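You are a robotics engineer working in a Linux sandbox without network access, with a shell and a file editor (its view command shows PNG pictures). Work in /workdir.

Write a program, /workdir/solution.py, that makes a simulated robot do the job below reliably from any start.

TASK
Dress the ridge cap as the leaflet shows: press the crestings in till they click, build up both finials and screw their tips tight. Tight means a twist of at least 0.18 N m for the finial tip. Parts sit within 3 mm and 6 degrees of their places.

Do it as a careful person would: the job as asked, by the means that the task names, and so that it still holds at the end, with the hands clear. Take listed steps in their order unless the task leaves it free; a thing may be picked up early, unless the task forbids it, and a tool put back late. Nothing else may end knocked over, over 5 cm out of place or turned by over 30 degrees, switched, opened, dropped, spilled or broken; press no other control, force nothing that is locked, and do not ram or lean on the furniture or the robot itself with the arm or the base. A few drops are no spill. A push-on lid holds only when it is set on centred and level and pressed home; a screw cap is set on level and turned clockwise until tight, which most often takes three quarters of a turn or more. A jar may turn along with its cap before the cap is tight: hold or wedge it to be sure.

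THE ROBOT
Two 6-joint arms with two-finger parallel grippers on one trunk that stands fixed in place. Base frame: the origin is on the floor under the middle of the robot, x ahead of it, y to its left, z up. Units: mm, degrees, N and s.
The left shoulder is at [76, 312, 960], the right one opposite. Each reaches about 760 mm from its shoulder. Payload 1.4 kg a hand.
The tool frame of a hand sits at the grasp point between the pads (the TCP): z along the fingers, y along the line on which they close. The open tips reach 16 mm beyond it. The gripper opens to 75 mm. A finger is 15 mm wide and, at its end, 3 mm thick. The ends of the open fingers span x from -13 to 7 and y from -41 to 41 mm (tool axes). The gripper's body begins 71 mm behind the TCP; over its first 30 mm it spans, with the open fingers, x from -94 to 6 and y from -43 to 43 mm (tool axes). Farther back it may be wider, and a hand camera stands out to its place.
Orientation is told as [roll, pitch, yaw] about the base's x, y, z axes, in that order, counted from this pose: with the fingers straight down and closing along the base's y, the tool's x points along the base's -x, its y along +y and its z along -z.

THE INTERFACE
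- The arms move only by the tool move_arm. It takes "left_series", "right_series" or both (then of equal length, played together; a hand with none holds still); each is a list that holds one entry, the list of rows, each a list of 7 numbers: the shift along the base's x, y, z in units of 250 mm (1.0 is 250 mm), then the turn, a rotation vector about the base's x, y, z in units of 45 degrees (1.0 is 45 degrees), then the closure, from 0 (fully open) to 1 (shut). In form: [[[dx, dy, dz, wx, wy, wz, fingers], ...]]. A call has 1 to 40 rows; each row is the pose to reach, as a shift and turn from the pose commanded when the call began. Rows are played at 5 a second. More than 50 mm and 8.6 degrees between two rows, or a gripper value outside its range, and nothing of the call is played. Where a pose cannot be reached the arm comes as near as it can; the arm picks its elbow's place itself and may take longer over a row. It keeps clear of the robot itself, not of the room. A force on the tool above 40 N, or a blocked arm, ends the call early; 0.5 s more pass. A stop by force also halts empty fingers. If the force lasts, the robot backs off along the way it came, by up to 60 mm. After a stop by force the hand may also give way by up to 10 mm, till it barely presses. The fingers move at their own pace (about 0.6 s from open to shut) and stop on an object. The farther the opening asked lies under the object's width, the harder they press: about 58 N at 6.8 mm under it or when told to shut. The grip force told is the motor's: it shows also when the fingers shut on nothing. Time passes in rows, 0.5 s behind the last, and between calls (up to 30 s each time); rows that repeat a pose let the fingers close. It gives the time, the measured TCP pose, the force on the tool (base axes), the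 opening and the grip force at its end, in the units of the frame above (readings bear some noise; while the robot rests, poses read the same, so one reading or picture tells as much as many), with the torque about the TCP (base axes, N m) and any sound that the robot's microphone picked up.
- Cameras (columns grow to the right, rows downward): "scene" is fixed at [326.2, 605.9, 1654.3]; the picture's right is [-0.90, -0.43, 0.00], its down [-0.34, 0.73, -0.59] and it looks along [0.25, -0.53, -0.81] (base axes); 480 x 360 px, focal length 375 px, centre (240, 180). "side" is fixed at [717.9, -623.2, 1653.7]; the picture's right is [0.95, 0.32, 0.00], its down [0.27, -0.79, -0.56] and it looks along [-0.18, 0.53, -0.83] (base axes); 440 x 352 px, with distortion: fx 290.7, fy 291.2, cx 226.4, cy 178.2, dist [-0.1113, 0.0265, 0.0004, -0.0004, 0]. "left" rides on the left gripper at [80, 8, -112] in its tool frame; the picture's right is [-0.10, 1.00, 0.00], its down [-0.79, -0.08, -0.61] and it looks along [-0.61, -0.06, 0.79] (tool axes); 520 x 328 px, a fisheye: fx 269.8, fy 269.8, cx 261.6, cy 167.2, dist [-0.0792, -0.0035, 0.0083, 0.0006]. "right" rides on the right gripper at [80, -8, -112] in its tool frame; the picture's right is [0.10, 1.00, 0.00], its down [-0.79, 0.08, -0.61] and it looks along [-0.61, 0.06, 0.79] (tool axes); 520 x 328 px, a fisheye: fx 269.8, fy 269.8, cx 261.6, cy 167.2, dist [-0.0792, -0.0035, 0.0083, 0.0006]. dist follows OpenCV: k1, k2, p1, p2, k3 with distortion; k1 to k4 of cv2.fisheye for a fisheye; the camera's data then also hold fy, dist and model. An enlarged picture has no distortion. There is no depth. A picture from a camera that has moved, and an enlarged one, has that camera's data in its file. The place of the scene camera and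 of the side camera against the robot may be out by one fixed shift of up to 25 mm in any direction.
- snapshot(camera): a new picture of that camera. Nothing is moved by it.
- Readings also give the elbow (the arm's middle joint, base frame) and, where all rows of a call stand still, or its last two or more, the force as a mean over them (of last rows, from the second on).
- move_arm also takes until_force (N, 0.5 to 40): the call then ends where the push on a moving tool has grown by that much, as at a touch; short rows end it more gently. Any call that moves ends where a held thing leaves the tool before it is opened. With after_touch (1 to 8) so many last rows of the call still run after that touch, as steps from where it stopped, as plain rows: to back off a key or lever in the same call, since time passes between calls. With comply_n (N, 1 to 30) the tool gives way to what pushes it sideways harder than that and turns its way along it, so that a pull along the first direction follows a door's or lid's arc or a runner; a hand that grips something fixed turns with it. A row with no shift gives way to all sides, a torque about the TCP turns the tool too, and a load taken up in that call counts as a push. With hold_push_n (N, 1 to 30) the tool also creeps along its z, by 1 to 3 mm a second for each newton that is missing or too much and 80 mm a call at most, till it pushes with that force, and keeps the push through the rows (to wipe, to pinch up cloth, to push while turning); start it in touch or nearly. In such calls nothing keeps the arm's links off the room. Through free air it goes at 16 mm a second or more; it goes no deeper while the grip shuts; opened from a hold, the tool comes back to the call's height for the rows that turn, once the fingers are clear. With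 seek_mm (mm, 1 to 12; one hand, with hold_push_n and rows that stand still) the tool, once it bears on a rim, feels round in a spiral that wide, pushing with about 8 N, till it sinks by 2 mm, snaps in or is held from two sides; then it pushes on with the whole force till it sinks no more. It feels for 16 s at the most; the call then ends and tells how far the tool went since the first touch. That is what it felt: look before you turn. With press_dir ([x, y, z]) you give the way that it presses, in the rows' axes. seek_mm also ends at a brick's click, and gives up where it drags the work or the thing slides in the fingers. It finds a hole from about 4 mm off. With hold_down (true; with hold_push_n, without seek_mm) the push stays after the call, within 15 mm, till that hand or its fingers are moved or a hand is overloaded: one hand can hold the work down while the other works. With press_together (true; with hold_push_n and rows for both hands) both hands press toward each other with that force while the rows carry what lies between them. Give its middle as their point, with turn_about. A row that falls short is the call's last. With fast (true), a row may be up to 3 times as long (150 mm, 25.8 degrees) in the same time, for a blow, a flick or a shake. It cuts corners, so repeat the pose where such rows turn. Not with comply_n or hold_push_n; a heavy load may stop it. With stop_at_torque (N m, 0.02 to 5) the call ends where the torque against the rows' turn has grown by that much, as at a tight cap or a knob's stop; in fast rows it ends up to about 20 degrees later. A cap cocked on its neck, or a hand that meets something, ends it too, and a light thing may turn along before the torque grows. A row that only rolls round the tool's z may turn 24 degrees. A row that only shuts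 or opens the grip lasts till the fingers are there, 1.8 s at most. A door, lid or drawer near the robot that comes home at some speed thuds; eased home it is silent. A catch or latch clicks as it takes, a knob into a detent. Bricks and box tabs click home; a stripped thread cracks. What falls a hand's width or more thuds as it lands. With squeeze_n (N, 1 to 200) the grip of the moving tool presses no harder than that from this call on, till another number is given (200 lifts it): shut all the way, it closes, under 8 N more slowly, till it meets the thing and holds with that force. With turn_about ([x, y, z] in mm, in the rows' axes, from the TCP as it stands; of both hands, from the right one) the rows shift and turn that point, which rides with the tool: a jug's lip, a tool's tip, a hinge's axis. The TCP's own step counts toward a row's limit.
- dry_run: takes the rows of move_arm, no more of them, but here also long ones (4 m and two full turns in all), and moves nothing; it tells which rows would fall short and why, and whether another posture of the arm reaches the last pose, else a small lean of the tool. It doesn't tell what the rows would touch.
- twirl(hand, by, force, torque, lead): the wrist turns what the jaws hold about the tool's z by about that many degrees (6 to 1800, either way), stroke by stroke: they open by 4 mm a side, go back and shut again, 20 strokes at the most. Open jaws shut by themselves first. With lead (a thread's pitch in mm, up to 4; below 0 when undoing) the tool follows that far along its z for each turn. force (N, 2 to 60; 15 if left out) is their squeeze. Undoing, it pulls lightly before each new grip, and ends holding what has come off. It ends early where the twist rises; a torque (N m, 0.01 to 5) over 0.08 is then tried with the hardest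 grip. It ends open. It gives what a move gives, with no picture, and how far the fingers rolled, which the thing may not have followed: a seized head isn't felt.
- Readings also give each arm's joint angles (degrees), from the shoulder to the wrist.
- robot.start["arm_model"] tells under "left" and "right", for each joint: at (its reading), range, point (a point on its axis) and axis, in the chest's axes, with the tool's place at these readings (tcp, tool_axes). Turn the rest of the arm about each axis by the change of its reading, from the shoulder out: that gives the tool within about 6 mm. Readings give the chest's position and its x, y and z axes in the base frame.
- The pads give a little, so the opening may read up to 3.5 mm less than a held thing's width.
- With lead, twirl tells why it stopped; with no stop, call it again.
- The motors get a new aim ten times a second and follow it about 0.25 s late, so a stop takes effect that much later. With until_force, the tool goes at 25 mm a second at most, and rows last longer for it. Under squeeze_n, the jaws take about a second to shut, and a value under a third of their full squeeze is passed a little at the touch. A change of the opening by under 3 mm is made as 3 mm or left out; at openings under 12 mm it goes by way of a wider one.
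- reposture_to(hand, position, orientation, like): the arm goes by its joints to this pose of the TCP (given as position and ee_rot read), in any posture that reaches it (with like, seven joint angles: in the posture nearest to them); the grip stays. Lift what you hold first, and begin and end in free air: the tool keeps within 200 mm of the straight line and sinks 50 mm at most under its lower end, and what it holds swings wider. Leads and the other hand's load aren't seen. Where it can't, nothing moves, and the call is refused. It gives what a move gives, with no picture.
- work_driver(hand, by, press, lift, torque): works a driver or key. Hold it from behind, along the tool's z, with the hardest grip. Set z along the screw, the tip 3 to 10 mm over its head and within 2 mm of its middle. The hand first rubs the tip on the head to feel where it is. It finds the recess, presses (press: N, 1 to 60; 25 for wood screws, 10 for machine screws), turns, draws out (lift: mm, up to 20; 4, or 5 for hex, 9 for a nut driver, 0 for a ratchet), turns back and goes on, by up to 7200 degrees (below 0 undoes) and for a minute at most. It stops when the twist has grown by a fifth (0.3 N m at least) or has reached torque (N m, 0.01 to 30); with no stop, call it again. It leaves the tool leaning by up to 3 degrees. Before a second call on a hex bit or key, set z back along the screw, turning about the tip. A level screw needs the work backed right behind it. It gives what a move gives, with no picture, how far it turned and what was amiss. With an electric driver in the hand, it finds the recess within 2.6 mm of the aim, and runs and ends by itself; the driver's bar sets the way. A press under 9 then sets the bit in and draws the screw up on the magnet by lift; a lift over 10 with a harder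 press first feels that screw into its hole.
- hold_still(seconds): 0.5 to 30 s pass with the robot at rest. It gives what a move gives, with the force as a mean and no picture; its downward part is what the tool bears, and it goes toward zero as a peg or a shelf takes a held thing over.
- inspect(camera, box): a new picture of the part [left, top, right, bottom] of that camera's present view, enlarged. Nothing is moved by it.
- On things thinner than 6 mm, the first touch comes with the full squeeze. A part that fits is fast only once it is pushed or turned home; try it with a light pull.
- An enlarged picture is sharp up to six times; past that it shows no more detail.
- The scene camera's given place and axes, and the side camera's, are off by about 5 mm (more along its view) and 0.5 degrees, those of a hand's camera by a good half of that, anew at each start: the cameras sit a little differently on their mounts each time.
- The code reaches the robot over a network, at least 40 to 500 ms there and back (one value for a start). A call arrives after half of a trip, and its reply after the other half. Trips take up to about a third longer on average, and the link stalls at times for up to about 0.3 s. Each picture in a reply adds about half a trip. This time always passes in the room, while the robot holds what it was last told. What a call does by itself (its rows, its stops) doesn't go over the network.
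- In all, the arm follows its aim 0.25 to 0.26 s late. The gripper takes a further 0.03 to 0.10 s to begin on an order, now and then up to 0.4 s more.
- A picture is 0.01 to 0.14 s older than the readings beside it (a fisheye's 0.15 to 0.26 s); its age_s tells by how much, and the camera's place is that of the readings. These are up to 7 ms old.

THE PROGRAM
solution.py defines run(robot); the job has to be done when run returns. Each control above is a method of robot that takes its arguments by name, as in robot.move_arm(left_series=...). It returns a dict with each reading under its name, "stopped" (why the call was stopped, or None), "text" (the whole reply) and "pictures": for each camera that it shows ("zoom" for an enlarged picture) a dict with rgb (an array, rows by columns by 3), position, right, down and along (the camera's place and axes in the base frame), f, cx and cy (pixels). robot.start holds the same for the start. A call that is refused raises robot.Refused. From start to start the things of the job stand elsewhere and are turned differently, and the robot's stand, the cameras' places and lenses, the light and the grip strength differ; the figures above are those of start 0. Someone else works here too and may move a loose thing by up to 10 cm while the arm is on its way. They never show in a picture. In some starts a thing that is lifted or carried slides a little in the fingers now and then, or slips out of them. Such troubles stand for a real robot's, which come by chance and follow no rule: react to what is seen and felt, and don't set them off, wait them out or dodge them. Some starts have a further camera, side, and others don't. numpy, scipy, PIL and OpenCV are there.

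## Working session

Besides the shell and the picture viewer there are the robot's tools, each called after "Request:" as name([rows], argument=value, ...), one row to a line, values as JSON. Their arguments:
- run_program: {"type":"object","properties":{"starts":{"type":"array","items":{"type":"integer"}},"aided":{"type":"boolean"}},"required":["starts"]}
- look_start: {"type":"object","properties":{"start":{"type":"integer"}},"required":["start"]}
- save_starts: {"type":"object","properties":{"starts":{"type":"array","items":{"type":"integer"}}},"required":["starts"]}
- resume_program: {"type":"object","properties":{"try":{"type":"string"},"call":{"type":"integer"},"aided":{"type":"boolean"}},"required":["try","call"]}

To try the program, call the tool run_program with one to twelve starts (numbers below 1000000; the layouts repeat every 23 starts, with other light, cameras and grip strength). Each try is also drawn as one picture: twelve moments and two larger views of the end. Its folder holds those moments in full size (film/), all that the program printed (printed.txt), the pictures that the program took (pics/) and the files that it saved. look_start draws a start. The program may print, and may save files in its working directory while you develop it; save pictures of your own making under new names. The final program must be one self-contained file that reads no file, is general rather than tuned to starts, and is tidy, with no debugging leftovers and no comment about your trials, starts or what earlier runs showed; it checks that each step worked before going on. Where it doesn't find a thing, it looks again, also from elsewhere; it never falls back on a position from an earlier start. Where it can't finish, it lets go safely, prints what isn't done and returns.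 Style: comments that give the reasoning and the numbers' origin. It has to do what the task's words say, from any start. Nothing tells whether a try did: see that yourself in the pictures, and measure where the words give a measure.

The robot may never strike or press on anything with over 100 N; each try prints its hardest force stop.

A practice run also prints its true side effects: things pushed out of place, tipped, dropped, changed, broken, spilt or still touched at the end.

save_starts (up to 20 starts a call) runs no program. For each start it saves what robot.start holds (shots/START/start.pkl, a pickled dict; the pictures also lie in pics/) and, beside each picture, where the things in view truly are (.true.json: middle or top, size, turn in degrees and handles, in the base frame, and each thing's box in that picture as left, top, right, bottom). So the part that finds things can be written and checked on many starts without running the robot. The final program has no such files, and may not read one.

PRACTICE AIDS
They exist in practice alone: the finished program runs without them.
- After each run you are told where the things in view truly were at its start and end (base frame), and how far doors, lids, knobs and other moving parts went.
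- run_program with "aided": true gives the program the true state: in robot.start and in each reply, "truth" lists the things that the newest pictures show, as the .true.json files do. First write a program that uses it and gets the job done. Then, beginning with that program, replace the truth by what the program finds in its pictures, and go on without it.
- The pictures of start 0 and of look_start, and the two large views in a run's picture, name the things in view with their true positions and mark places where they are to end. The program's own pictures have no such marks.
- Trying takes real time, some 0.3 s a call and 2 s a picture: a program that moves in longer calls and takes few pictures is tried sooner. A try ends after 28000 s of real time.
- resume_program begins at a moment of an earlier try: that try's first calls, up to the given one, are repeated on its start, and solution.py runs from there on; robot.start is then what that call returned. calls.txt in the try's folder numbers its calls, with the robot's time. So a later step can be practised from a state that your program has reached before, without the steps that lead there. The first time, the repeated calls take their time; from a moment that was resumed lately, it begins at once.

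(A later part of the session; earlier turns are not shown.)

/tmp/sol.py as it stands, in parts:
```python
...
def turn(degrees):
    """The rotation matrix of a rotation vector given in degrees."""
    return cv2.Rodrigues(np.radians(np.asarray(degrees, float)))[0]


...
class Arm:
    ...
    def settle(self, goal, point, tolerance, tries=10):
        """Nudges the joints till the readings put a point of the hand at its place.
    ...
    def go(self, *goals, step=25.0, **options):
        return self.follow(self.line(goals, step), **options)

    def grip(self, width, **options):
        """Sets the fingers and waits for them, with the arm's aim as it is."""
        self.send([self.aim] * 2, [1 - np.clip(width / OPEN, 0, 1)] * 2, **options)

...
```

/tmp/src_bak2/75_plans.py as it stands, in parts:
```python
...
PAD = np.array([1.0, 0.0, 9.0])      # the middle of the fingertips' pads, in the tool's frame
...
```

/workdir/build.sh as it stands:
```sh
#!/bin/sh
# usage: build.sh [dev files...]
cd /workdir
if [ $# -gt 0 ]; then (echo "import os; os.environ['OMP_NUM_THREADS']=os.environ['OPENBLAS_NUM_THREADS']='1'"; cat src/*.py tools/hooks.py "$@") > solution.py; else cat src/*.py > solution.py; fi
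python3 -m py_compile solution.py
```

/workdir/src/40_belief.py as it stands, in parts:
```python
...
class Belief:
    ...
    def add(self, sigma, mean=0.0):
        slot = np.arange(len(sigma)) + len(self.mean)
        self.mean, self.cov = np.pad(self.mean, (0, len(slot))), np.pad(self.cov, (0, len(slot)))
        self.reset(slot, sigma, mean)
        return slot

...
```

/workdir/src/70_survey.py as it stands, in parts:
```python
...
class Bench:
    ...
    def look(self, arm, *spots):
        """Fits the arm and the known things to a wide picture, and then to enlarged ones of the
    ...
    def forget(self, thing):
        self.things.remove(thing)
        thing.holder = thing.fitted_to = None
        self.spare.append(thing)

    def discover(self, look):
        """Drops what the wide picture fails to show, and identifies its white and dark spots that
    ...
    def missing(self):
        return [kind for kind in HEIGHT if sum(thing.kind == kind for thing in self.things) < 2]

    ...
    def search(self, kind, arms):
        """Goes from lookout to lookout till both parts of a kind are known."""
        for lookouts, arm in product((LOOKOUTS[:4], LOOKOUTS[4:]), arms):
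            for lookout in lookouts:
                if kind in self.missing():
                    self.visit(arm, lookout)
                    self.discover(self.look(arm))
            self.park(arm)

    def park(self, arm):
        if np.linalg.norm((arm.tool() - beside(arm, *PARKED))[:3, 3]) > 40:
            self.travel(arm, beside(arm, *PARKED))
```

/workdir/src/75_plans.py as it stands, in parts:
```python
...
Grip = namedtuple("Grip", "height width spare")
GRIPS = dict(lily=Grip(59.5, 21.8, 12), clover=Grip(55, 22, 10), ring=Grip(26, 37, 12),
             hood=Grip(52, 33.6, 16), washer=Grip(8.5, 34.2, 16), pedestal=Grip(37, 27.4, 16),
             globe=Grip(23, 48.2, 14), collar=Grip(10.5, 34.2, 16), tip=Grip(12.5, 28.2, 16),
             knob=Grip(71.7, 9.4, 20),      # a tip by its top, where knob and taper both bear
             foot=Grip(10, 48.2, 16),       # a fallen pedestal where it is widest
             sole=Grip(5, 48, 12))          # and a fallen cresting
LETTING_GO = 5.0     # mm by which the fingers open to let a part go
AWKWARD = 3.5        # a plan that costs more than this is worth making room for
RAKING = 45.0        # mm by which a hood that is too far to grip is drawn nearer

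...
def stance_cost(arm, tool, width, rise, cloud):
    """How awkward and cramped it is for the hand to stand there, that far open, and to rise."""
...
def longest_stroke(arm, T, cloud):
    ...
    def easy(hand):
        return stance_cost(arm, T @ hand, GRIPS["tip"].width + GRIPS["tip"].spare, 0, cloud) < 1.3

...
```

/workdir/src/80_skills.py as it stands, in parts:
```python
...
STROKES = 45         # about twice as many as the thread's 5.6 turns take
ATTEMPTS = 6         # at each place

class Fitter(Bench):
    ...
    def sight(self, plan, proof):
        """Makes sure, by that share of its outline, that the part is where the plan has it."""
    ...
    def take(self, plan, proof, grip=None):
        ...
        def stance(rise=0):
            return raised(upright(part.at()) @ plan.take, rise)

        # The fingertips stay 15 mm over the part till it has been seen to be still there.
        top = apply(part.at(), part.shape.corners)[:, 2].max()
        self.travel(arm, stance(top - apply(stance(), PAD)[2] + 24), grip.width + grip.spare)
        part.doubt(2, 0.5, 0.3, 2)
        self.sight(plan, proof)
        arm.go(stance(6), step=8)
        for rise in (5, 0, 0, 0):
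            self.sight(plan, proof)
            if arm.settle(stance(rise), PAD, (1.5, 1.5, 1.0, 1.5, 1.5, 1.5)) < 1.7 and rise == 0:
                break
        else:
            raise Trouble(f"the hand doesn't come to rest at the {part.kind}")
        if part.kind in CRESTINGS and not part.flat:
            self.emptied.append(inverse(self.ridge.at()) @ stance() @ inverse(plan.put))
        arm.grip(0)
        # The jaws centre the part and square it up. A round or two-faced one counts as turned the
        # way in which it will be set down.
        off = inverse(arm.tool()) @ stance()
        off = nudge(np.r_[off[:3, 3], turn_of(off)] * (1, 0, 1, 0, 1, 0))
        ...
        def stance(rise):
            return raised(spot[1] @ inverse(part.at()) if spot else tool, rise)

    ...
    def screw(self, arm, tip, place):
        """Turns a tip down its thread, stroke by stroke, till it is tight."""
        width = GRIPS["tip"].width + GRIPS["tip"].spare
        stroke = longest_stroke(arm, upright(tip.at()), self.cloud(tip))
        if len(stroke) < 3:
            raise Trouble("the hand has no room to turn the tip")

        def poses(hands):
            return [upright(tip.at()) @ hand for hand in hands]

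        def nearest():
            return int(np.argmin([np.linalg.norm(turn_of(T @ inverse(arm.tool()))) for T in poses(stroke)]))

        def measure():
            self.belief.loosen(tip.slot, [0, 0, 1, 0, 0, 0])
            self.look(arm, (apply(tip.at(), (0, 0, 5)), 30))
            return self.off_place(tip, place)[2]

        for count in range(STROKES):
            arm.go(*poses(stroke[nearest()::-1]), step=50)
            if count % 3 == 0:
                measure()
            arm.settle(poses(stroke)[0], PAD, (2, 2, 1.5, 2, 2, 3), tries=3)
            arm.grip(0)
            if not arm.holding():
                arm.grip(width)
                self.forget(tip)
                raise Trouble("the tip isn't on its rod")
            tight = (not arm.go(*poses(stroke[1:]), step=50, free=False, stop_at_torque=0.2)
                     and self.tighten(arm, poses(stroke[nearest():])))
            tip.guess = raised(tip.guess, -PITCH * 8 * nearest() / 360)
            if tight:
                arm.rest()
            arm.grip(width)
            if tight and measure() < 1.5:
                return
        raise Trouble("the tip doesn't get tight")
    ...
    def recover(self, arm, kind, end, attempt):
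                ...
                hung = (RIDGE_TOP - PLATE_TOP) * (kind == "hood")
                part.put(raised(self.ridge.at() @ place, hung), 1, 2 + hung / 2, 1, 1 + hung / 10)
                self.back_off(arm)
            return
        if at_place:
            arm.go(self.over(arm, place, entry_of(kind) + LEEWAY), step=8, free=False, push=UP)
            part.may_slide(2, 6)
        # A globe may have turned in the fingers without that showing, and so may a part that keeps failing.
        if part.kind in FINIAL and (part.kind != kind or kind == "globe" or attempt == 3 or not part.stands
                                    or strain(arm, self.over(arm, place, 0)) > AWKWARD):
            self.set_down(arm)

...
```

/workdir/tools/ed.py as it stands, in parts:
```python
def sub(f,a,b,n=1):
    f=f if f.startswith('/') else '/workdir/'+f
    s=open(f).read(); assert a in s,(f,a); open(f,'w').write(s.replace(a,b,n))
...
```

View /tmp/a.png

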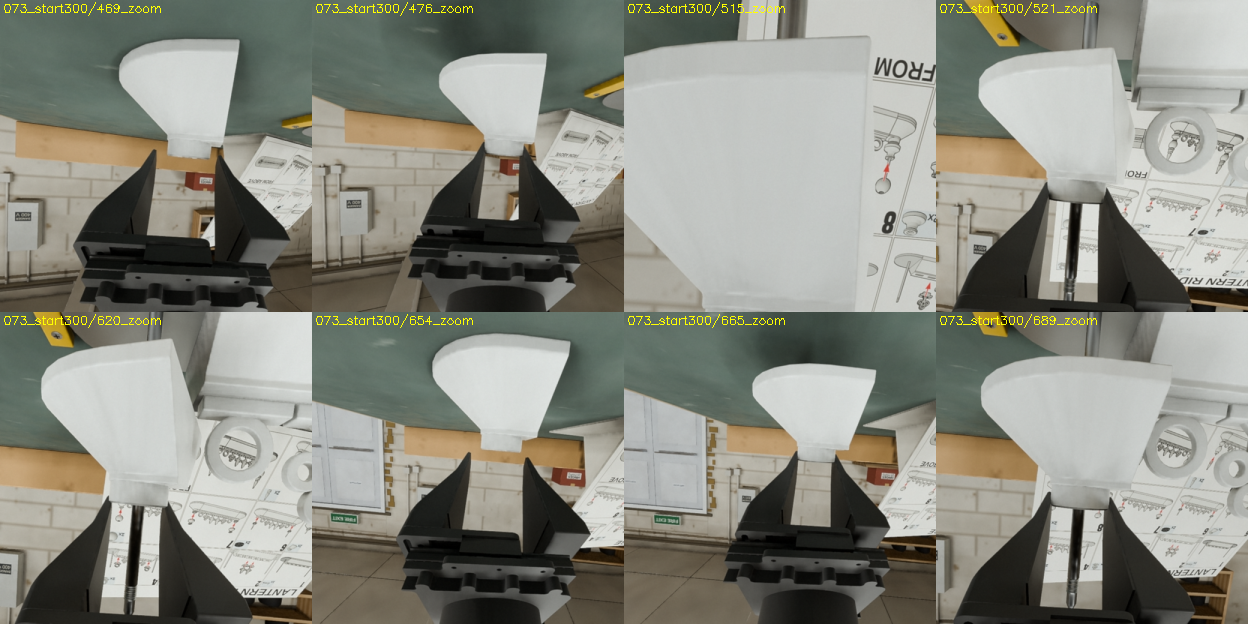

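```bash
cd /workdir && PYTHONPATH=tools python3 - <<'E'
from ed import *
sub('src/75_plans.py','washer=Grip(8.5, 34.2, 16)','washer=Grip(9, 34.2, 16)')
sub('src/75_plans.py','''LETTING_GO = 5.0     # mm by which the fingers open to let a part go
''','''LETTING_GO = 5.0     # mm by which the fingers open to let a part go
SWINGING = 60.0      # mm that they stand open as they swing back round a tip, since the hand sways
''')
sub('src/75_plans.py','''stance_cost(arm, T @ hand, GRIPS["tip"].width + GRIPS["tip"].spare, 0, cloud) < 1.3''','''stance_cost(arm, T @ hand, SWINGING, 0, cloud) < 1.3''')
sub('src/80_skills.py','''        for rise in (5, 0, 0, 0):
            self.sight(plan, proof)
            if arm.settle(stance(rise), PAD, (1.5, 1.5, 1.0, 1.5, 1.5, 1.5)) < 1.7 and rise == 0:
                break
''','''        # A hand that doesn't come to rest may have its fingertips on the table, so it aims higher then.
        for rise in (5, 0, 1, 2, 3):
            self.sight(plan, proof)
            if arm.settle(stance(rise), PAD, (1.5, 1.5, 1.0, 1.5, 1.5, 1.5)) < 1.7 and rise < 5:
                break
''')
sub('src/80_skills.py','''        """Turns a tip down its thread, stroke by stroke, till it is tight."""
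        width = GRIPS["tip"].width + GRIPS["tip"].spare
''','''        """Turns a tip down its thread, stroke by stroke, till it is tight.

        In a quick swing the hand sways by over 8 mm, which would knock off a tip that only rests
        on its rod. So the strokes are slow till the thread has taken most of a turn.
        """
''')
sub('src/80_skills.py','''        for count in range(STROKES):
            arm.go(*poses(stroke[nearest()::-1]), step=50)
''','''        arm.grip(SWINGING)
        for count in range(STROKES):
            step = 15 if count < 3 else 50
            arm.go(*poses(stroke[nearest()::-1]), step=step)
''')
sub('src/80_skills.py','''                arm.grip(width)
                self.forget(tip)
''','''                arm.grip(SWINGING)
                self.forget(tip)
''')
sub('src/80_skills.py','''arm.go(*poses(stroke[1:]), step=50, free=False, stop_at_torque=0.2)''','''arm.go(*poses(stroke[1:]), step=step, free=False, stop_at_torque=0.2)''')
sub('src/80_skills.py','''            arm.grip(width)
            if tight and measure() < 1.5:''','''            arm.grip(SWINGING)
            if tight and measure() < 1.5:''')
sub('src/80_skills.py','ATTEMPTS = 6 ','ATTEMPTS = 8 ')
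sub('src/80_skills.py','''kind == "globe" or attempt == 3 or not part.stands''','''kind == "globe" or attempt % 3 == 0 or not part.stands''')
sub('src/70_survey.py','''        """Goes from lookout to lookout till both parts of a kind are known."""
''','''        """Goes from lookout to lookout till both parts of a kind are known. One that isn't found
        standing may have fallen, and is sought once more as such."""
''')
sub('src/70_survey.py','''                    self.discover(self.look(arm))
            self.park(arm)

''','''                    self.discover(self.look(arm))
            self.park(arm)
        if kind in self.missing() and kind not in self.dropped:
            self.dropped.add(kind)
            self.search(kind, arms)

''')
sub('src/70_survey.py','''        self.things.remove(thing)
        thing.holder''','''        if thing.fitted_to:
            self.dropped.add(thing.kind)
        self.things.remove(thing)
        thing.holder''')
E
cat src/40_belief.py | sed -n '28,87p'; sed -n '/def few_strokes/,/^[a-z]/p' tools/hooks.py | cut -c1-200; cat tools/x1.py; sed -n '140,175p' tools/hooks.py | cut -c1-200
```

```text
        """Lets errors that wander within sigma keep only that share of their value."""
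        self.mean[slot] *= kept
        self.cov[slot] *= np.reshape(kept, (-1, 1))
        self.cov[:, slot] *= kept
        self.loosen(slot, sigma * np.sqrt(1 - np.square(kept)))


class Thing:
    """A part or the ridge. Its pose is kept in the room's frame, or in that of the hand that holds
    it, or in that of the ridge once it is fitted to it."""

    def __init__(self, belief):
        self.belief, self.slot = belief, belief.add(np.ones(6))
        self.kind, self.guess, self.holder, self.fitted_to = None, np.eye(4), None, None
        self.credit = 0.0        # the share of its outline that was last proved; 1 once it is fitted
        self.stands = False      # whether it is known to stand upright

    @property
    def shape(self):
        return (LIFTED if self.holder or self.flat else SHAPES)[self.kind]

    @property
    def flat(self):
        """Whether it is a cresting that lies on its face."""
        return self.kind in CRESTINGS and self.loose and self.guess[2, 2] < 0.7

    @property
    def loose(self):
        return not self.holder and not self.fitted_to and self.kind != "ridge"

    def put(self, T, shift, rise, tilt, yaw, holder=None, fitted_to=None):
        """Starts afresh from that pose, with these doubts (mm and degrees)."""
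        self.guess, self.holder, self.fitted_to = T, holder, fitted_to
        self.belief.reset(self.slot, 0.01)
        self.doubt(shift, rise, tilt, yaw)

    def doubt(self, shift, rise, tilt, yaw):
        """Adds doubts, by the room's axes unless it is held. A round part's spin never shows."""
        R = np.eye(3) if self.holder else self.guess[:3, :3]
        rates = np.kron(np.eye(2), R.T) * (shift, shift, rise, tilt, tilt, yaw)
        rates[5] *= self.kind not in FINIAL[1:]
        self.belief.cov[np.ix_(self.slot, self.slot)] += rates @ rates.T

    def may_slide(self, shift, swing):
        """Allows for a slide between the pads and a swing about them; the jaws prevent the rest."""
        rates = twist_rates(inverse(self.guess) @ pose(PAD))
        rates *= (shift, 0.1 * shift, shift, 0.3 * swing, swing, 0.3 * swing)
        self.belief.cov[np.ix_(self.slot, self.slot)] += rates @ rates.T

    def at(self, mean=None):
        """The pose in the room or, while it is held, in the hand."""
        T = self.guess @ nudge((self.belief.mean if mean is None else mean)[self.slot])
        return self.fitted_to.at(mean) @ T if self.fitted_to else T

    def in_room(self):
        return self.holder.tool() @ self.at() if self.holder else self.at()

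    def spot(self, margin=12):
        """Its middle in the room, and how far round that a picture of it should reach."""
        return apply(self.in_room(), self.shape.middle), self.shape.radius + margin
def few_strokes(n):
    global STROKES; STROKES = n; f = Fitter.screw
    def g(*a):
        try: f(*a)
        except Trouble as e:
            if 'tight' not in str(e): raise
    Fitter.screw = g
_run = run
def run(robot):

        tq=self.weight_torques(self.q), unit=self.yield_under(UP, self.q), F=self.reply[self.name + '_contact_force'], M=self.reply[self.name + '_ft_torque'], t=self.reply['t'], w=self.width, tool=sel
    return r
Arm.send = _sn
def dump(b=None):
    pickle.dump(DEV['looks'], open('looks.pkl', 'wb')); pickle.dump(DEV['moves'], open('moves.pkl', 'wb'))
# ---- truth watch: a thing is new if nothing of its name has been seen within 4 mm of there
SEEN = {}
def watch(truth):
    held = [a.held.kind for a in DEV['b'].arms if a.held] if DEV.get('b') else []
    for d in truth:
        c = np.array(d['centre']); L = SEEN.setdefault(d['name'], [])
        if not L or min(np.linalg.norm(c - e) for e in L) > 4:
            if DEV['n'] > 80 and not any(h in d['name'].replace('cresting', '') for h in held): log('MOVED', d['name'], c, 'yaw', d['yaw'], 'tilt', d.get('tilt'))
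            L.append(c)
_pg = Proxy.__getattr__
def _g(s, name):
    f = _pg(s, name)
    def g(**k):
        r = f(**k)
        if r.get('truth'): watch(r['truth'])
        return r
    return g
Proxy.__getattr__ = _g
_bi = Bench.__init__
def _b(self, robot): _bi(self, robot); DEV['b'] = self; watch(robot.start.get('truth') or [])
Bench.__init__ = _b
_lk = Bench.look
def _l(self, arm, *spots):
    H = arm.held and arm.held.at(); r = _lk(self, arm, *spots); DEV['proof'] = r.proof
    import sys; f = sys._getframe(1)
    if f.f_code.co_name == 'sight': log('  sight', f.f_locals['part'].kind, '%.2f' % r.proof[f.f_locals['part']])
    if arm.held:
        E = inverse(H) @ arm.held.at()
        if np.linalg.norm(E[:3, 3]) > 1.5 or np.linalg.norm(turn_of(E)) > 2.5 or r.proof[arm.held] < .4: log('INHAND', arm.held.kind, E[:3, 3], turn_of(E), 'q %.2f' % r.proof[arm.held], 'w', arm.width
    if f.f_code.co_name == 'measure': log('  tip h %.1f' % self.off_place(f.f_locals['tip'], f.f_locals['place'])[2], 'ridge', self.ridge.at()[:3, 3], tru(f.f_locals['tip']))
    return r
```

```bash
cd /workdir && ./build.sh && cp solution.py /tmp/final_v3.py && awk 'length>120' solution.py; diff /tmp/final_v2.py solution.py | grep '^>'
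```

```text
>         if thing.fitted_to:
>             self.dropped.add(thing.kind)
>         """Goes from lookout to lookout till both parts of a kind are known. One that isn't found
>         standing may have fallen, and is sought once more as such."""
>         if kind in self.missing() and kind not in self.dropped:
>             self.dropped.add(kind)
>             self.search(kind, arms)
>              hood=Grip(52, 33.6, 16), washer=Grip(9, 34.2, 16), pedestal=Grip(37, 27.4, 16),
> SWINGING = 60.0      # mm that they stand open as they swing back round a tip, since the hand sways
>         return stance_cost(arm, T @ hand, SWINGING, 0, cloud) < 1.3
> ATTEMPTS = 8         # at each place
>         # A hand that doesn't come to rest may have its fingertips on the table, so it aims higher then.
>         for rise in (5, 0, 1, 2, 3):
>             if arm.settle(stance(rise), PAD, (1.5, 1.5, 1.0, 1.5, 1.5, 1.5)) < 1.7 and rise < 5:
>         """Turns a tip down its thread, stroke by stroke, till it is tight.
> 
>         In a quick swing the hand sways by over 8 mm, which would knock off a tip that only rests
>         on its rod. So the strokes are slow till the thread has taken most of a turn.
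>         """
>         arm.grip(SWINGING)
>             step = 15 if count < 3 else 50
>             arm.go(*poses(stroke[nearest()::-1]), step=step)
>                 arm.grip(SWINGING)
>             tight = (not arm.go(*poses(stroke[1:]), step=step, free=False, stop_at_torque=0.2)
>             arm.grip(SWINGING)
>         if part.kind in FINIAL and (part.kind != kind or kind == "globe" or attempt % 3 == 0 or not part.stands
```

Request:
run_program(starts=[312,313,314,315,316,317,318,319,320,324,328,329])

```text
start 312: the program ran to its end; ended at 92 s after 64 calls; force stops 0; side effects: none; picture: runs/078_start312/film.png
truly, at the start (base frame, mm): end hood middle [714.0, 342.0, 767.0], turned 77.0 degrees; weather washer middle [438.0, 231.0, 744.0], turned 102.0 degrees; finial pedestal middle [546.0, 234.0, 758.0], turned 83.0 degrees; finial globe middle [574.0, 309.0, 762.0], turned 96.0 degrees; finial collar middle [489.0, 362.0, 746.0], turned 74.0 degrees; end hood middle [743.0, -453.0, 767.0], turned -112.0 degrees; weather washer middle [596.0, -410.0, 744.0], turned -114.0 degrees; finial pedestal middle [496.0, -408.0, 758.0], turned -100.0 degrees; finial globe middle [563.0, -286.0, 762.0], turned -106.0 degrees; finial collar middle [470.0, -316.0, 746.0], turned -92.0 degrees; lily cresting middle [484.0, 88.0, 793.0], turned -72.0 degrees; clover cresting middle [506.0, 20.0, 783.0], turned -72.0 degrees; ring cresting middle [461.0, 156.0, 774.0], turned -72.0 degrees; finial tip middle [593.0, 409.0, 779.0], turned -120.0 degrees; lily cresting middle [489.0, -253.0, 793.0], turned -87.0 degrees; clover cresting middle [481.0, -109.0, 783.0], turned -87.0 degrees
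truly, at the end (base frame, mm): end hood middle [714.0, 342.0, 767.0], turned 77.0 degrees; weather washer middle [438.0, 231.0, 744.0], turned 102.0 degrees; finial pedestal middle [546.0, 234.0, 758.0], turned 83.0 degrees; finial globe middle [574.0, 309.0, 762.0], turned 96.0 degrees; finial collar middle [489.0, 362.0, 746.0], turned 74.0 degrees; end hood middle [743.0, -453.0, 767.0], turned -112.0 degrees; weather washer middle [596.0, -410.0, 744.0], turned -114.0 degrees; finial pedestal middle [496.0, -408.0, 758.0], turned -100.0 degrees; finial globe middle [563.0, -286.0, 762.0], turned -106.0 degrees; finial collar middle [470.0, -316.0, 746.0], turned -92.0 degrees; lily cresting middle [484.0, 88.0, 793.0], turned -72.0 degrees; clover cresting middle [506.0, 20.0, 783.0], turned -72.0 degrees; ring cresting middle [461.0, 156.0, 774.0], turned -72.0 degrees; finial tip middle [593.0, 409.0, 779.0], turned -120.0 degrees; lily cresting middle [489.0, -253.0, 793.0], turned -87.0 degrees; clover cresting middle [481.0, -109.0, 783.0], turned -87.0 degrees
Stopped: the ridge cap isn't to be seen. Not fitted: lily, lily, clover, clover, ring, ring, hood, hood, washer, washer, pedestal, pedestal, globe, globe, collar, collar, tip, tip.

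start 313: the program ran to its end; ended at 1639 s after 1292 calls; force stops 0; side effects: ridge ball1 on the floor; picture: runs/078_start313/film.png
truly, at the start (base frame, mm): end hood middle [686.0, 344.0, 767.0], turned 94.0 degrees; weather washer middle [457.0, 230.0, 744.0], turned 102.0 degrees; finial pedestal middle [552.0, 275.0, 758.0], turned 59.0 degrees; finial globe middle [555.0, 375.0, 762.0], turned 103.0 degrees; finial collar middle [444.0, 318.0, 746.0], turned 91.0 degrees; end hood middle [762.0, -440.0, 767.0], turned -98.0 degrees; weather washer middle [527.0, -512.0, 744.0], turned -77.0 degrees; finial pedestal middle [540.0, -325.0, 758.0], turned -107.0 degrees; finial globe middle [623.0, -342.0, 762.0], turned -125.0 degrees; finial collar middle [450.0, -362.0, 746.0], turned -101.0 degrees; lily cresting middle [495.0, 80.0, 793.0], turned -117.0 degrees; clover cresting middle [462.0, 16.0, 783.0], turned -117.0 degrees; ring cresting middle [528.0, 144.0, 774.0], turned -117.0 degrees; finial tip middle [600.0, 461.0, 779.0], turned -68.0 degrees; lily cresting middle [457.0, -246.0, 793.0], turned -93.0 degrees; clover cresting middle [464.0, -103.0, 783.0], turned -93.0 degrees
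truly, at the end (base frame, mm): end hood middle [652.0, 141.0, 779.0], turned 94.0 degrees; weather washer middle [654.0, 126.0, 810.0], turned 107.0 degrees; finial pedestal middle [655.0, 127.0, 832.0], turned 44.0 degrees; finial globe middle [659.0, 127.0, 872.0], turned 78.0 degrees; finial collar middle [444.0, 318.0, 746.0], turned 91.0 degrees; end hood middle [682.0, -244.0, 779.0], turned -85.0 degrees; weather washer middle [683.0, -228.0, 810.0], turned -45.0 degrees; finial pedestal middle [685.0, -228.0, 832.0], turned -97.0 degrees; finial globe middle [-277.0, -465.0, 22.0], turned -72.0 degrees; finial collar middle [450.0, -362.0, 746.0], turned -101.0 degrees; lily cresting middle [668.0, -26.0, 829.0], turned -85.0 degrees; clover cresting middle [663.0, 24.0, 820.0], turned -85.0 degrees; ring cresting middle [658.0, 74.0, 810.0], turned -85.0 degrees; finial tip middle [600.0, 461.0, 779.0], turned -68.0 degrees; lily cresting middle [672.0, -76.0, 829.0], turned -86.0 degrees; clover cresting middle [675.0, -126.0, 820.0], turned -86.0 degrees
Trying again: the globe sticks on its rod.
Trying again: a part isn't in its place.
Trying again: no globe is to be seen.
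Trying again: no globe is to be seen.
Trying again: no globe is to be seen.
Trying again: no globe is to be seen.
Trying again: no globe is to be seen.
Stopped: no globe is to be seen. Not fitted: globe, collar, collar, tip, tip.

start 314: the program ran to its end; ended at 2053 s after 1389 calls; force stops 0; side effects: none; picture: runs/078_start314/film.png
truly, at the start (base frame, mm): end hood middle [701.0, 321.0, 767.0], turned 66.0 degrees; weather washer middle [491.0, 205.0, 744.0], turned 61.0 degrees; finial pedestal middle [565.0, 249.0, 758.0], turned 78.0 degrees; finial globe middle [587.0, 340.0, 762.0], turned 97.0 degrees; finial collar middle [476.0, 281.0, 746.0], turned 88.0 degrees; end hood middle [734.0, -358.0, 767.0], turned -80.0 degrees; weather washer middle [681.0, -464.0, 744.0], turned -60.0 degrees; finial pedestal middle [502.0, -429.0, 758.0], turned -106.0 degrees; finial globe middle [550.0, -339.0, 762.0], turned -101.0 degrees; finial collar middle [451.0, -356.0, 746.0], turned -82.0 degrees; lily cresting middle [532.0, 60.0, 793.0], turned -75.0 degrees; clover cresting middle [550.0, -10.0, 783.0], turned -75.0 degrees; ring cresting middle [513.0, 130.0, 774.0], turned -75.0 degrees; finial tip middle [469.0, 366.0, 779.0], turned -117.0 degrees; lily cresting middle [457.0, -238.0, 793.0], turned -118.0 degrees; clover cresting middle [524.0, -110.0, 783.0], turned -118.0 degrees
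truly, at the end (base frame, mm): end hood middle [671.0, 143.0, 775.0], turned 89.0 degrees; weather washer middle [671.0, 128.0, 806.0], turned 58.0 degrees; finial pedestal middle [671.0, 127.0, 828.0], turned 67.0 degrees; finial globe middle [671.0, 128.0, 868.0], turned 66.0 degrees; finial collar middle [671.0, 128.0, 896.0], turned 66.0 degrees; end hood middle [670.0, -243.0, 775.0], turned -89.0 degrees; weather washer middle [670.0, -228.0, 806.0], turned -44.0 degrees; finial pedestal middle [670.0, -228.0, 828.0], turned -52.0 degrees; finial globe middle [669.0, -228.0, 868.0], turned -91.0 degrees; finial collar middle [670.0, -228.0, 896.0], turned -70.0 degrees; lily cresting middle [670.0, -26.0, 825.0], turned -91.0 degrees; clover cresting middle [670.0, 24.0, 816.0], turned -90.0 degrees; ring cresting middle [670.0, 74.0, 806.0], turned -90.0 degrees; finial tip middle [670.0, 127.0, 941.0], turned -153.0 degrees; lily cresting middle [670.0, -76.0, 825.0], turned -91.0 degrees; clover cresting middle [670.0, -126.0, 816.0], turned -90.0 degrees
Trying again: the washer isn't where it was.
Trying again: the pedestal isn't in the hand.
The ridge cap is dressed and both tips are tight.

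start 315: the program ran to its end; ended at 1961 s after 1368 calls; force stops 0; side effects: none; picture: runs/078_start315/film.png
truly, at the start (base frame, mm): end hood middle [748.0, 326.0, 767.0], turned 86.0 degrees; weather washer middle [534.0, 161.0, 744.0], turned 120.0 degrees; finial pedestal middle [580.0, 262.0, 758.0], turned 115.0 degrees; finial globe middle [623.0, 347.0, 762.0], turned 124.0 degrees; finial collar middle [465.0, 306.0, 746.0], turned 65.0 degrees; end hood middle [697.0, -373.0, 767.0], turned -61.0 degrees; weather washer middle [643.0, -520.0, 744.0], turned -98.0 degrees; finial pedestal middle [454.0, -447.0, 758.0], turned -79.0 degrees; finial globe middle [553.0, -312.0, 762.0], turned -119.0 degrees; finial collar middle [441.0, -291.0, 746.0], turned -75.0 degrees; lily cresting middle [461.0, 69.0, 793.0], turned -93.0 degrees; clover cresting middle [457.0, -3.0, 783.0], turned -93.0 degrees; ring cresting middle [464.0, 141.0, 774.0], turned -93.0 degrees; finial tip middle [547.0, 365.0, 779.0], turned -109.0 degrees; lily cresting middle [529.0, -231.0, 793.0], turned -94.0 degrees; clover cresting middle [539.0, -88.0, 783.0], turned -94.0 degrees
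truly, at the end (base frame, mm): end hood middle [672.0, 143.0, 775.0], turned 89.0 degrees; weather washer middle [671.0, 128.0, 806.0], turned 128.0 degrees; finial pedestal middle [671.0, 128.0, 828.0], turned 102.0 degrees; finial globe middle [671.0, 127.0, 868.0], turned 61.0 degrees; finial collar middle [670.0, 128.0, 896.0], turned 62.0 degrees; end hood middle [669.0, -243.0, 775.0], turned -90.0 degrees; weather washer middle [669.0, -228.0, 806.0], turned -58.0 degrees; finial pedestal middle [669.0, -228.0, 828.0], turned -51.0 degrees; finial globe middle [668.0, -228.0, 868.0], turned -101.0 degrees; finial collar middle [668.0, -228.0, 896.0], turned -81.0 degrees; lily cresting middle [670.0, -25.0, 825.0], turned -90.0 degrees; clover cresting middle [670.0, 25.0, 816.0], turned -90.0 degrees; ring cresting middle [671.0, 75.0, 806.0], turned -90.0 degrees; finial tip middle [671.0, 127.0, 941.0], turned -140.0 degrees; lily cresting middle [670.0, -75.0, 825.0], turned -90.0 degrees; clover cresting middle [670.0, -125.0, 816.0], turned -91.0 degrees
The ridge cap is dressed and both tips are tight.

start 316: the program ran to its end; ended at 2081 s after 1303 calls; force stops 0; side effects: none; picture: runs/078_start316/film.png
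truly, at the start (base frame, mm): end hood middle [716.0, 300.0, 767.0], turned 65.0 degrees; weather washer middle [479.0, 248.0, 744.0], turned 98.0 degrees; finial pedestal middle [582.0, 270.0, 758.0], turned 118.0 degrees; finial globe middle [603.0, 392.0, 762.0], turned 113.0 degrees; finial collar middle [522.0, 341.0, 746.0], turned 86.0 degrees; end hood middle [742.0, -457.0, 767.0], turned -101.0 degrees; weather washer middle [566.0, -453.0, 744.0], turned -82.0 degrees; finial pedestal middle [567.0, -342.0, 758.0], turned -113.0 degrees; finial globe middle [680.0, -361.0, 762.0], turned -86.0 degrees; finial collar middle [451.0, -316.0, 746.0], turned -53.0 degrees; lily cresting middle [511.0, 93.0, 793.0], turned -62.0 degrees; clover cresting middle [545.0, 30.0, 783.0], turned -62.0 degrees; ring cresting middle [478.0, 157.0, 774.0], turned -62.0 degrees; finial tip middle [455.0, 367.0, 779.0], turned -55.0 degrees; lily cresting middle [526.0, -217.0, 793.0], turned -70.0 degrees; clover cresting middle [478.0, -81.0, 783.0], turned -70.0 degrees
truly, at the end (base frame, mm): end hood middle [671.0, 143.0, 775.0], turned 89.0 degrees; weather washer middle [671.0, 127.0, 806.0], turned 101.0 degrees; finial pedestal middle [671.0, 127.0, 828.0], turned 95.0 degrees; finial globe middle [671.0, 128.0, 868.0], turned 73.0 degrees; finial collar middle [671.0, 128.0, 896.0], turned 33.0 degrees; end hood middle [669.0, -244.0, 775.0], turned -90.0 degrees; weather washer middle [669.0, -228.0, 806.0], turned -54.0 degrees; finial pedestal middle [669.0, -228.0, 828.0], turned -102.0 degrees; finial globe middle [669.0, -230.0, 868.0], turned -66.0 degrees; finial collar middle [670.0, -229.0, 896.0], turned -44.0 degrees; lily cresting middle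 [670.0, -26.0, 825.0], turned -90.0 degrees; clover cresting middle [670.0, 24.0, 816.0], turned -90.0 degrees; ring cresting middle [670.0, 74.0, 806.0], turned -90.0 degrees; finial tip middle [671.0, 127.0, 941.0], turned -100.0 degrees; lily cresting middle [670.0, -76.0, 825.0], turned -91.0 degrees; clover cresting middle [670.0, -126.0, 816.0], turned -91.0 degrees
Trying again: the globe isn't where it was.
The ridge cap is dressed and both tips are tight.

start 317: the program ran to its end; ended at 2116 s after 1293 calls; force stops 0; side effects: none; picture: runs/078_start317/film.png
truly, at the start (base frame, mm): end hood middle [735.0, 301.0, 767.0], turned 101.0 degrees; weather washer middle [565.0, 122.0, 744.0], turned 109.0 degrees; finial pedestal middle [608.0, 258.0, 758.0], turned 80.0 degrees; finial globe middle [611.0, 338.0, 762.0], turned 117.0 degrees; finial collar middle [488.0, 301.0, 746.0], turned 76.0 degrees; end hood middle [666.0, -410.0, 767.0], turned -88.0 degrees; weather washer middle [676.0, -531.0, 744.0], turned -78.0 degrees; finial pedestal middle [461.0, -392.0, 758.0], turned -83.0 degrees; finial globe middle [562.0, -307.0, 762.0], turned -94.0 degrees; finial collar middle [459.0, -298.0, 746.0], turned -82.0 degrees; lily cresting middle [486.0, 86.0, 793.0], turned -89.0 degrees; clover cresting middle [487.0, 14.0, 783.0], turned -89.0 degrees; ring cresting middle [484.0, 158.0, 774.0], turned -89.0 degrees; finial tip middle [502.0, 357.0, 779.0], turned -91.0 degrees; lily cresting middle [482.0, -203.0, 793.0], turned -96.0 degrees; clover cresting middle [498.0, -60.0, 783.0], turned -96.0 degrees
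truly, at the end (base frame, mm): end hood middle [671.0, 142.0, 775.0], turned 90.0 degrees; weather washer middle [670.0, 127.0, 806.0], turned 118.0 degrees; finial pedestal middle [670.0, 127.0, 828.0], turned 57.0 degrees; finial globe middle [670.0, 127.0, 868.0], turned 105.0 degrees; finial collar middle [670.0, 128.0, 896.0], turned 60.0 degrees; end hood middle [670.0, -244.0, 775.0], turned -89.0 degrees; weather washer middle [670.0, -229.0, 806.0], turned -39.0 degrees; finial pedestal middle [670.0, -229.0, 828.0], turned -62.0 degrees; finial globe middle [670.0, -228.0, 868.0], turned -84.0 degrees; finial collar middle [670.0, -228.0, 896.0], turned -82.0 degrees; lily cresting middle [670.0, -25.0, 825.0], turned -89.0 degrees; clover cresting middle [670.0, 25.0, 816.0], turned -89.0 degrees; ring cresting middle [670.0, 75.0, 806.0], turned -89.0 degrees; finial tip middle [670.0, 128.0, 941.0], turned -124.0 degrees; lily cresting middle [670.0, -75.0, 825.0], turned -90.0 degrees; clover cresting middle [670.0, -125.0, 816.0], turned -90.0 degrees
Trying again: the globe isn't where it was.
The ridge cap is dressed and both tips are tight.

start 318: the program ran to its end; ended at 2386 s after 1365 calls; force stops 0; side effects: none; picture: runs/078_start318/film.png
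truly, at the start (base frame, mm): end hood middle [668.0, 284.0, 767.0], turned 90.0 degrees; weather washer middle [486.0, 267.0, 744.0], turned 90.0 degrees; finial pedestal middle [555.0, 204.0, 758.0], turned 122.0 degrees; finial globe middle [633.0, 388.0, 762.0], turned 98.0 degrees; finial collar middle [502.0, 331.0, 746.0], turned 85.0 degrees; end hood middle [738.0, -463.0, 767.0], turned -65.0 degrees; weather washer middle [569.0, -510.0, 744.0], turned -60.0 degrees; finial pedestal middle [495.0, -461.0, 758.0], turned -70.0 degrees; finial globe middle [592.0, -333.0, 762.0], turned -121.0 degrees; finial collar middle [451.0, -341.0, 746.0], turned -91.0 degrees; lily cresting middle [546.0, 50.0, 793.0], turned -83.0 degrees; clover cresting middle [555.0, -21.0, 783.0], turned -83.0 degrees; ring cresting middle [537.0, 122.0, 774.0], turned -83.0 degrees; finial tip middle [477.0, 416.0, 779.0], turned -51.0 degrees; lily cresting middle [476.0, -254.0, 793.0], turned -91.0 degrees; clover cresting middle [479.0, -110.0, 783.0], turned -91.0 degrees
truly, at the end (base frame, mm): end hood middle [671.0, 143.0, 775.0], turned 90.0 degrees; weather washer middle [671.0, 128.0, 806.0], turned 78.0 degrees; finial pedestal middle [670.0, 128.0, 828.0], turned 110.0 degrees; finial globe middle [671.0, 128.0, 868.0], turned 65.0 degrees; finial collar middle [671.0, 128.0, 896.0], turned 74.0 degrees; end hood middle [670.0, -244.0, 775.0], turned -91.0 degrees; weather washer middle [671.0, -228.0, 806.0], turned -12.0 degrees; finial pedestal middle [670.0, -229.0, 828.0], turned -62.0 degrees; finial globe middle [669.0, -229.0, 868.0], turned -104.0 degrees; finial collar middle [671.0, -228.0, 896.0], turned -82.0 degrees; lily cresting middle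 [670.0, -25.0, 825.0], turned -90.0 degrees; clover cresting middle [670.0, 25.0, 816.0], turned -90.0 degrees; ring cresting middle [670.0, 75.0, 806.0], turned -89.0 degrees; finial tip middle [670.0, 128.0, 941.0], turned -96.0 degrees; lily cresting middle [670.0, -75.0, 825.0], turned -90.0 degrees; clover cresting middle [670.0, -125.0, 816.0], turned -90.0 degrees
Trying again: the lily isn't where it was.
The ridge cap is dressed and both tips are tight.

start 319: the program ran to its end; ended at 2126 s after 1304 calls; force stops 0; side effects: none; picture: runs/078_start319/film.png
truly, at the start (base frame, mm): end hood middle [726.0, 338.0, 767.0], turned 71.0 degrees; weather washer middle [487.0, 226.0, 744.0], turned 95.0 degrees; finial pedestal middle [575.0, 251.0, 758.0], turned 64.0 degrees; finial globe middle [553.0, 339.0, 762.0], turned 80.0 degrees; finial collar middle [470.0, 281.0, 746.0], turned 93.0 degrees; end hood middle [781.0, -455.0, 767.0], turned -63.0 degrees; weather washer middle [570.0, -450.0, 744.0], turned -62.0 degrees; finial pedestal middle [538.0, -346.0, 758.0], turned -83.0 degrees; finial globe middle [669.0, -361.0, 762.0], turned -75.0 degrees; finial collar middle [472.0, -305.0, 746.0], turned -77.0 degrees; lily cresting middle [491.0, 81.0, 793.0], turned -112.0 degrees; clover cresting middle [463.0, 14.0, 783.0], turned -112.0 degrees; ring cresting middle [518.0, 147.0, 774.0], turned -112.0 degrees; finial tip middle [586.0, 451.0, 779.0], turned -51.0 degrees; lily cresting middle [536.0, -230.0, 793.0], turned -76.0 degrees; clover cresting middle [500.0, -91.0, 783.0], turned -76.0 degrees
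truly, at the end (base frame, mm): end hood middle [669.0, 143.0, 775.0], turned 90.0 degrees; weather washer middle [670.0, 128.0, 806.0], turned 103.0 degrees; finial pedestal middle [669.0, 128.0, 828.0], turned 52.0 degrees; finial globe middle [669.0, 127.0, 868.0], turned 58.0 degrees; finial collar middle [669.0, 128.0, 896.0], turned 82.0 degrees; end hood middle [672.0, -244.0, 775.0], turned -88.0 degrees; weather washer middle [672.0, -229.0, 806.0], turned -72.0 degrees; finial pedestal middle [672.0, -228.0, 828.0], turned -63.0 degrees; finial globe middle [670.0, -229.0, 868.0], turned -45.0 degrees; finial collar middle [671.0, -229.0, 896.0], turned -57.0 degrees; lily cresting middle [670.0, -26.0, 825.0], turned -90.0 degrees; clover cresting middle [670.0, 24.0, 816.0], turned -89.0 degrees; ring cresting middle [670.0, 74.0, 806.0], turned -89.0 degrees; finial tip middle [670.0, 127.0, 941.0], turned -93.0 degrees; lily cresting middle [670.0, -76.0, 825.0], turned -90.0 degrees; clover cresting middle [670.0, -126.0, 816.0], turned -90.0 degrees
The ridge cap is dressed and both tips are tight.

start 320: the program ran to its end; ended at 1861 s after 1383 calls; force stops 0; side effects: none; picture: runs/078_start320/film.png
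truly, at the start (base frame, mm): end hood middle [709.0, 326.0, 767.0], turned 74.0 degrees; weather washer middle [457.0, 270.0, 744.0], turned 98.0 degrees; finial pedestal middle [541.0, 259.0, 758.0], turned 98.0 degrees; finial globe middle [603.0, 331.0, 762.0], turned 80.0 degrees; finial collar middle [493.0, 350.0, 746.0], turned 99.0 degrees; end hood middle [714.0, -437.0, 767.0], turned -80.0 degrees; weather washer middle [538.0, -503.0, 744.0], turned -87.0 degrees; finial pedestal middle [450.0, -412.0, 758.0], turned -105.0 degrees; finial globe middle [536.0, -336.0, 762.0], turned -97.0 degrees; finial collar middle [474.0, -332.0, 746.0], turned -101.0 degrees; lily cresting middle [497.0, 91.0, 793.0], turned -65.0 degrees; clover cresting middle [527.0, 26.0, 783.0], turned -65.0 degrees; ring cresting middle [467.0, 156.0, 774.0], turned -65.0 degrees; finial tip middle [537.0, 429.0, 779.0], turned -88.0 degrees; lily cresting middle [533.0, -248.0, 793.0], turned -71.0 degrees; clover cresting middle [486.0, -112.0, 783.0], turned -71.0 degrees
truly, at the end (base frame, mm): end hood middle [669.0, 142.0, 775.0], turned 90.0 degrees; weather washer middle [671.0, 127.0, 806.0], turned 100.0 degrees; finial pedestal middle [671.0, 128.0, 828.0], turned 79.0 degrees; finial globe middle [670.0, 127.0, 868.0], turned 51.0 degrees; finial collar middle [671.0, 128.0, 896.0], turned 81.0 degrees; end hood middle [669.0, -244.0, 775.0], turned -90.0 degrees; weather washer middle [669.0, -229.0, 806.0], turned -48.0 degrees; finial pedestal middle [669.0, -229.0, 828.0], turned -74.0 degrees; finial globe middle [669.0, -229.0, 868.0], turned -74.0 degrees; finial collar middle [669.0, -229.0, 896.0], turned -79.0 degrees; lily cresting middle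 [670.0, -26.0, 825.0], turned -90.0 degrees; clover cresting middle [670.0, 24.0, 816.0], turned -90.0 degrees; ring cresting middle [670.0, 74.0, 806.0], turned -90.0 degrees; finial tip middle [671.0, 127.0, 941.0], turned -135.0 degrees; lily cresting middle [670.0, -76.0, 825.0], turned -90.0 degrees; clover cresting middle [670.0, -126.0, 816.0], turned -90.0 degrees
Trying again: the hood isn't where it was.
The ridge cap is dressed and both tips are tight.

start 324: the program ran to its end; ended at 1944 s after 1455 calls; force stops 0; side effects: none; picture: runs/078_start324/film.png
truly, at the start (base frame, mm): end hood middle [765.0, 297.0, 767.0], turned 54.0 degrees; weather washer middle [451.0, 246.0, 744.0], turned 113.0 degrees; finial pedestal middle [561.0, 126.0, 758.0], turned 119.0 degrees; finial globe middle [551.0, 353.0, 762.0], turned 84.0 degrees; finial collar middle [547.0, 289.0, 746.0], turned 82.0 degrees; end hood middle [749.0, -373.0, 767.0], turned -84.0 degrees; weather washer middle [611.0, -492.0, 744.0], turned -118.0 degrees; finial pedestal middle [504.0, -464.0, 758.0], turned -99.0 degrees; finial globe middle [552.0, -339.0, 762.0], turned -103.0 degrees; finial collar middle [459.0, -333.0, 746.0], turned -73.0 degrees; lily cresting middle [477.0, 85.0, 793.0], turned -87.0 degrees; clover cresting middle [480.0, 13.0, 783.0], turned -87.0 degrees; ring cresting middle [473.0, 157.0, 774.0], turned -87.0 degrees; finial tip middle [486.0, 364.0, 779.0], turned -66.0 degrees; lily cresting middle [494.0, -249.0, 793.0], turned -101.0 degrees; clover cresting middle [522.0, -108.0, 783.0], turned -101.0 degrees
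truly, at the end (base frame, mm): end hood middle [671.0, 143.0, 775.0], turned 90.0 degrees; weather washer middle [671.0, 128.0, 806.0], turned 103.0 degrees; finial pedestal middle [671.0, 127.0, 828.0], turned 106.0 degrees; finial globe middle [670.0, 127.0, 868.0], turned 51.0 degrees; finial collar middle [670.0, 128.0, 896.0], turned 75.0 degrees; end hood middle [670.0, -244.0, 775.0], turned -90.0 degrees; weather washer middle [671.0, -229.0, 806.0], turned -58.0 degrees; finial pedestal middle [670.0, -229.0, 828.0], turned -66.0 degrees; finial globe middle [670.0, -229.0, 868.0], turned -73.0 degrees; finial collar middle [671.0, -228.0, 896.0], turned -59.0 degrees; lily cresting middle [670.0, -26.0, 825.0], turned -90.0 degrees; clover cresting middle [670.0, 24.0, 816.0], turned -91.0 degrees; ring cresting middle [670.0, 74.0, 806.0], turned -90.0 degrees; finial tip middle [670.0, 127.0, 941.0], turned -109.0 degrees; lily cresting middle [670.0, -76.0, 825.0], turned -90.0 degrees; clover cresting middle [670.0, -126.0, 816.0], turned -90.0 degrees
Trying again: the lily isn't where it was.
Trying again: the hood isn't where it was.
The ridge cap is dressed and both tips are tight.

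start 328: the program ran to its end; ended at 2493 s after 1365 calls; force stops 0; side effects: none; picture: runs/078_start328/film.png
truly, at the start (base frame, mm): end hood middle [773.0, 342.0, 767.0], turned 60.0 degrees; weather washer middle [604.0, 322.0, 744.0], turned 106.0 degrees; finial pedestal middle [591.0, 224.0, 758.0], turned 90.0 degrees; finial globe middle [627.0, 390.0, 762.0], turned 97.0 degrees; finial collar middle [486.0, 279.0, 746.0], turned 87.0 degrees; end hood middle [745.0, -371.0, 767.0], turned -98.0 degrees; weather washer middle [621.0, -406.0, 744.0], turned -112.0 degrees; finial pedestal middle [480.0, -432.0, 758.0], turned -61.0 degrees; finial globe middle [552.0, -291.0, 762.0], turned -75.0 degrees; finial collar middle [558.0, -360.0, 746.0], turned -68.0 degrees; lily cresting middle [510.0, 83.0, 793.0], turned -82.0 degrees; clover cresting middle [520.0, 12.0, 783.0], turned -82.0 degrees; ring cresting middle [501.0, 155.0, 774.0], turned -82.0 degrees; finial tip middle [548.0, 445.0, 779.0], turned -114.0 degrees; lily cresting middle [466.0, -219.0, 793.0], turned -85.0 degrees; clover cresting middle [453.0, -75.0, 783.0], turned -85.0 degrees
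truly, at the end (base frame, mm): end hood middle [670.0, 143.0, 775.0], turned 90.0 degrees; weather washer middle [670.0, 128.0, 806.0], turned 96.0 degrees; finial pedestal middle [670.0, 127.0, 828.0], turned 80.0 degrees; finial globe middle [669.0, 127.0, 868.0], turned 55.0 degrees; finial collar middle [669.0, 128.0, 896.0], turned 76.0 degrees; end hood middle [670.0, -244.0, 775.0], turned -90.0 degrees; weather washer middle [669.0, -229.0, 806.0], turned -73.0 degrees; finial pedestal middle [670.0, -229.0, 828.0], turned -31.0 degrees; finial globe middle [670.0, -229.0, 868.0], turned -55.0 degrees; finial collar middle [670.0, -228.0, 896.0], turned -61.0 degrees; lily cresting middle [670.0, -26.0, 825.0], turned -90.0 degrees; clover cresting middle [670.0, 24.0, 816.0], turned -90.0 degrees; ring cresting middle [670.0, 74.0, 806.0], turned -89.0 degrees; finial tip middle [670.0, 127.0, 941.0], turned -162.0 degrees; lily cresting middle [670.0, -76.0, 825.0], turned -90.0 degrees; clover cresting middle [670.0, -126.0, 816.0], turned -90.0 degrees
The ridge cap is dressed and both tips are tight.

start 329: the program ran to its end; ended at 1849 s after 1291 calls; force stops 0; side effects: none; picture: runs/078_start329/film.png
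truly, at the start (base frame, mm): end hood middle [758.0, 357.0, 767.0], turned 107.0 degrees; weather washer middle [477.0, 251.0, 744.0], turned 68.0 degrees; finial pedestal middle [564.0, 263.0, 758.0], turned 67.0 degrees; finial globe middle [640.0, 278.0, 762.0], turned 74.0 degrees; finial collar middle [501.0, 348.0, 746.0], turned 66.0 degrees; end hood middle [681.0, -483.0, 767.0], turned -98.0 degrees; weather washer middle [537.0, -438.0, 744.0], turned -95.0 degrees; finial pedestal middle [468.0, -448.0, 758.0], turned -91.0 degrees; finial globe middle [630.0, -383.0, 762.0], turned -87.0 degrees; finial collar middle [578.0, -253.0, 746.0], turned -90.0 degrees; lily cresting middle [471.0, 70.0, 793.0], turned -80.0 degrees; clover cresting middle [483.0, -1.0, 783.0], turned -80.0 degrees; ring cresting middle [459.0, 141.0, 774.0], turned -80.0 degrees; finial tip middle [603.0, 425.0, 779.0], turned -103.0 degrees; lily cresting middle [512.0, -233.0, 793.0], turned -93.0 degrees; clover cresting middle [520.0, -89.0, 783.0], turned -93.0 degrees
truly, at the end (base frame, mm): end hood middle [670.0, 143.0, 775.0], turned 90.0 degrees; weather washer middle [671.0, 128.0, 806.0], turned 77.0 degrees; finial pedestal middle [670.0, 128.0, 828.0], turned 39.0 degrees; finial globe middle [670.0, 127.0, 868.0], turned 56.0 degrees; finial collar middle [670.0, 128.0, 896.0], turned 49.0 degrees; end hood middle [670.0, -243.0, 775.0], turned -90.0 degrees; weather washer middle [669.0, -229.0, 806.0], turned -63.0 degrees; finial pedestal middle [669.0, -229.0, 828.0], turned -69.0 degrees; finial globe middle [669.0, -229.0, 868.0], turned -75.0 degrees; finial collar middle [669.0, -228.0, 896.0], turned -93.0 degrees; lily cresting middle [670.0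, -26.0, 825.0], turned -90.0 degrees; clover cresting middle [670.0, 24.0, 816.0], turned -90.0 degrees; ring cresting middle [670.0, 74.0, 806.0], turned -90.0 degrees; finial tip middle [670.0, 127.0, 941.0], turned -141.0 degrees; lily cresting middle [670.0, -76.0, 825.0], turned -91.0 degrees; clover cresting middle [670.0, -126.0, 816.0], turned -91.0 degrees
Trying again: the pedestal isn't where it was.
The ridge cap is dressed and both tips are tight.
```

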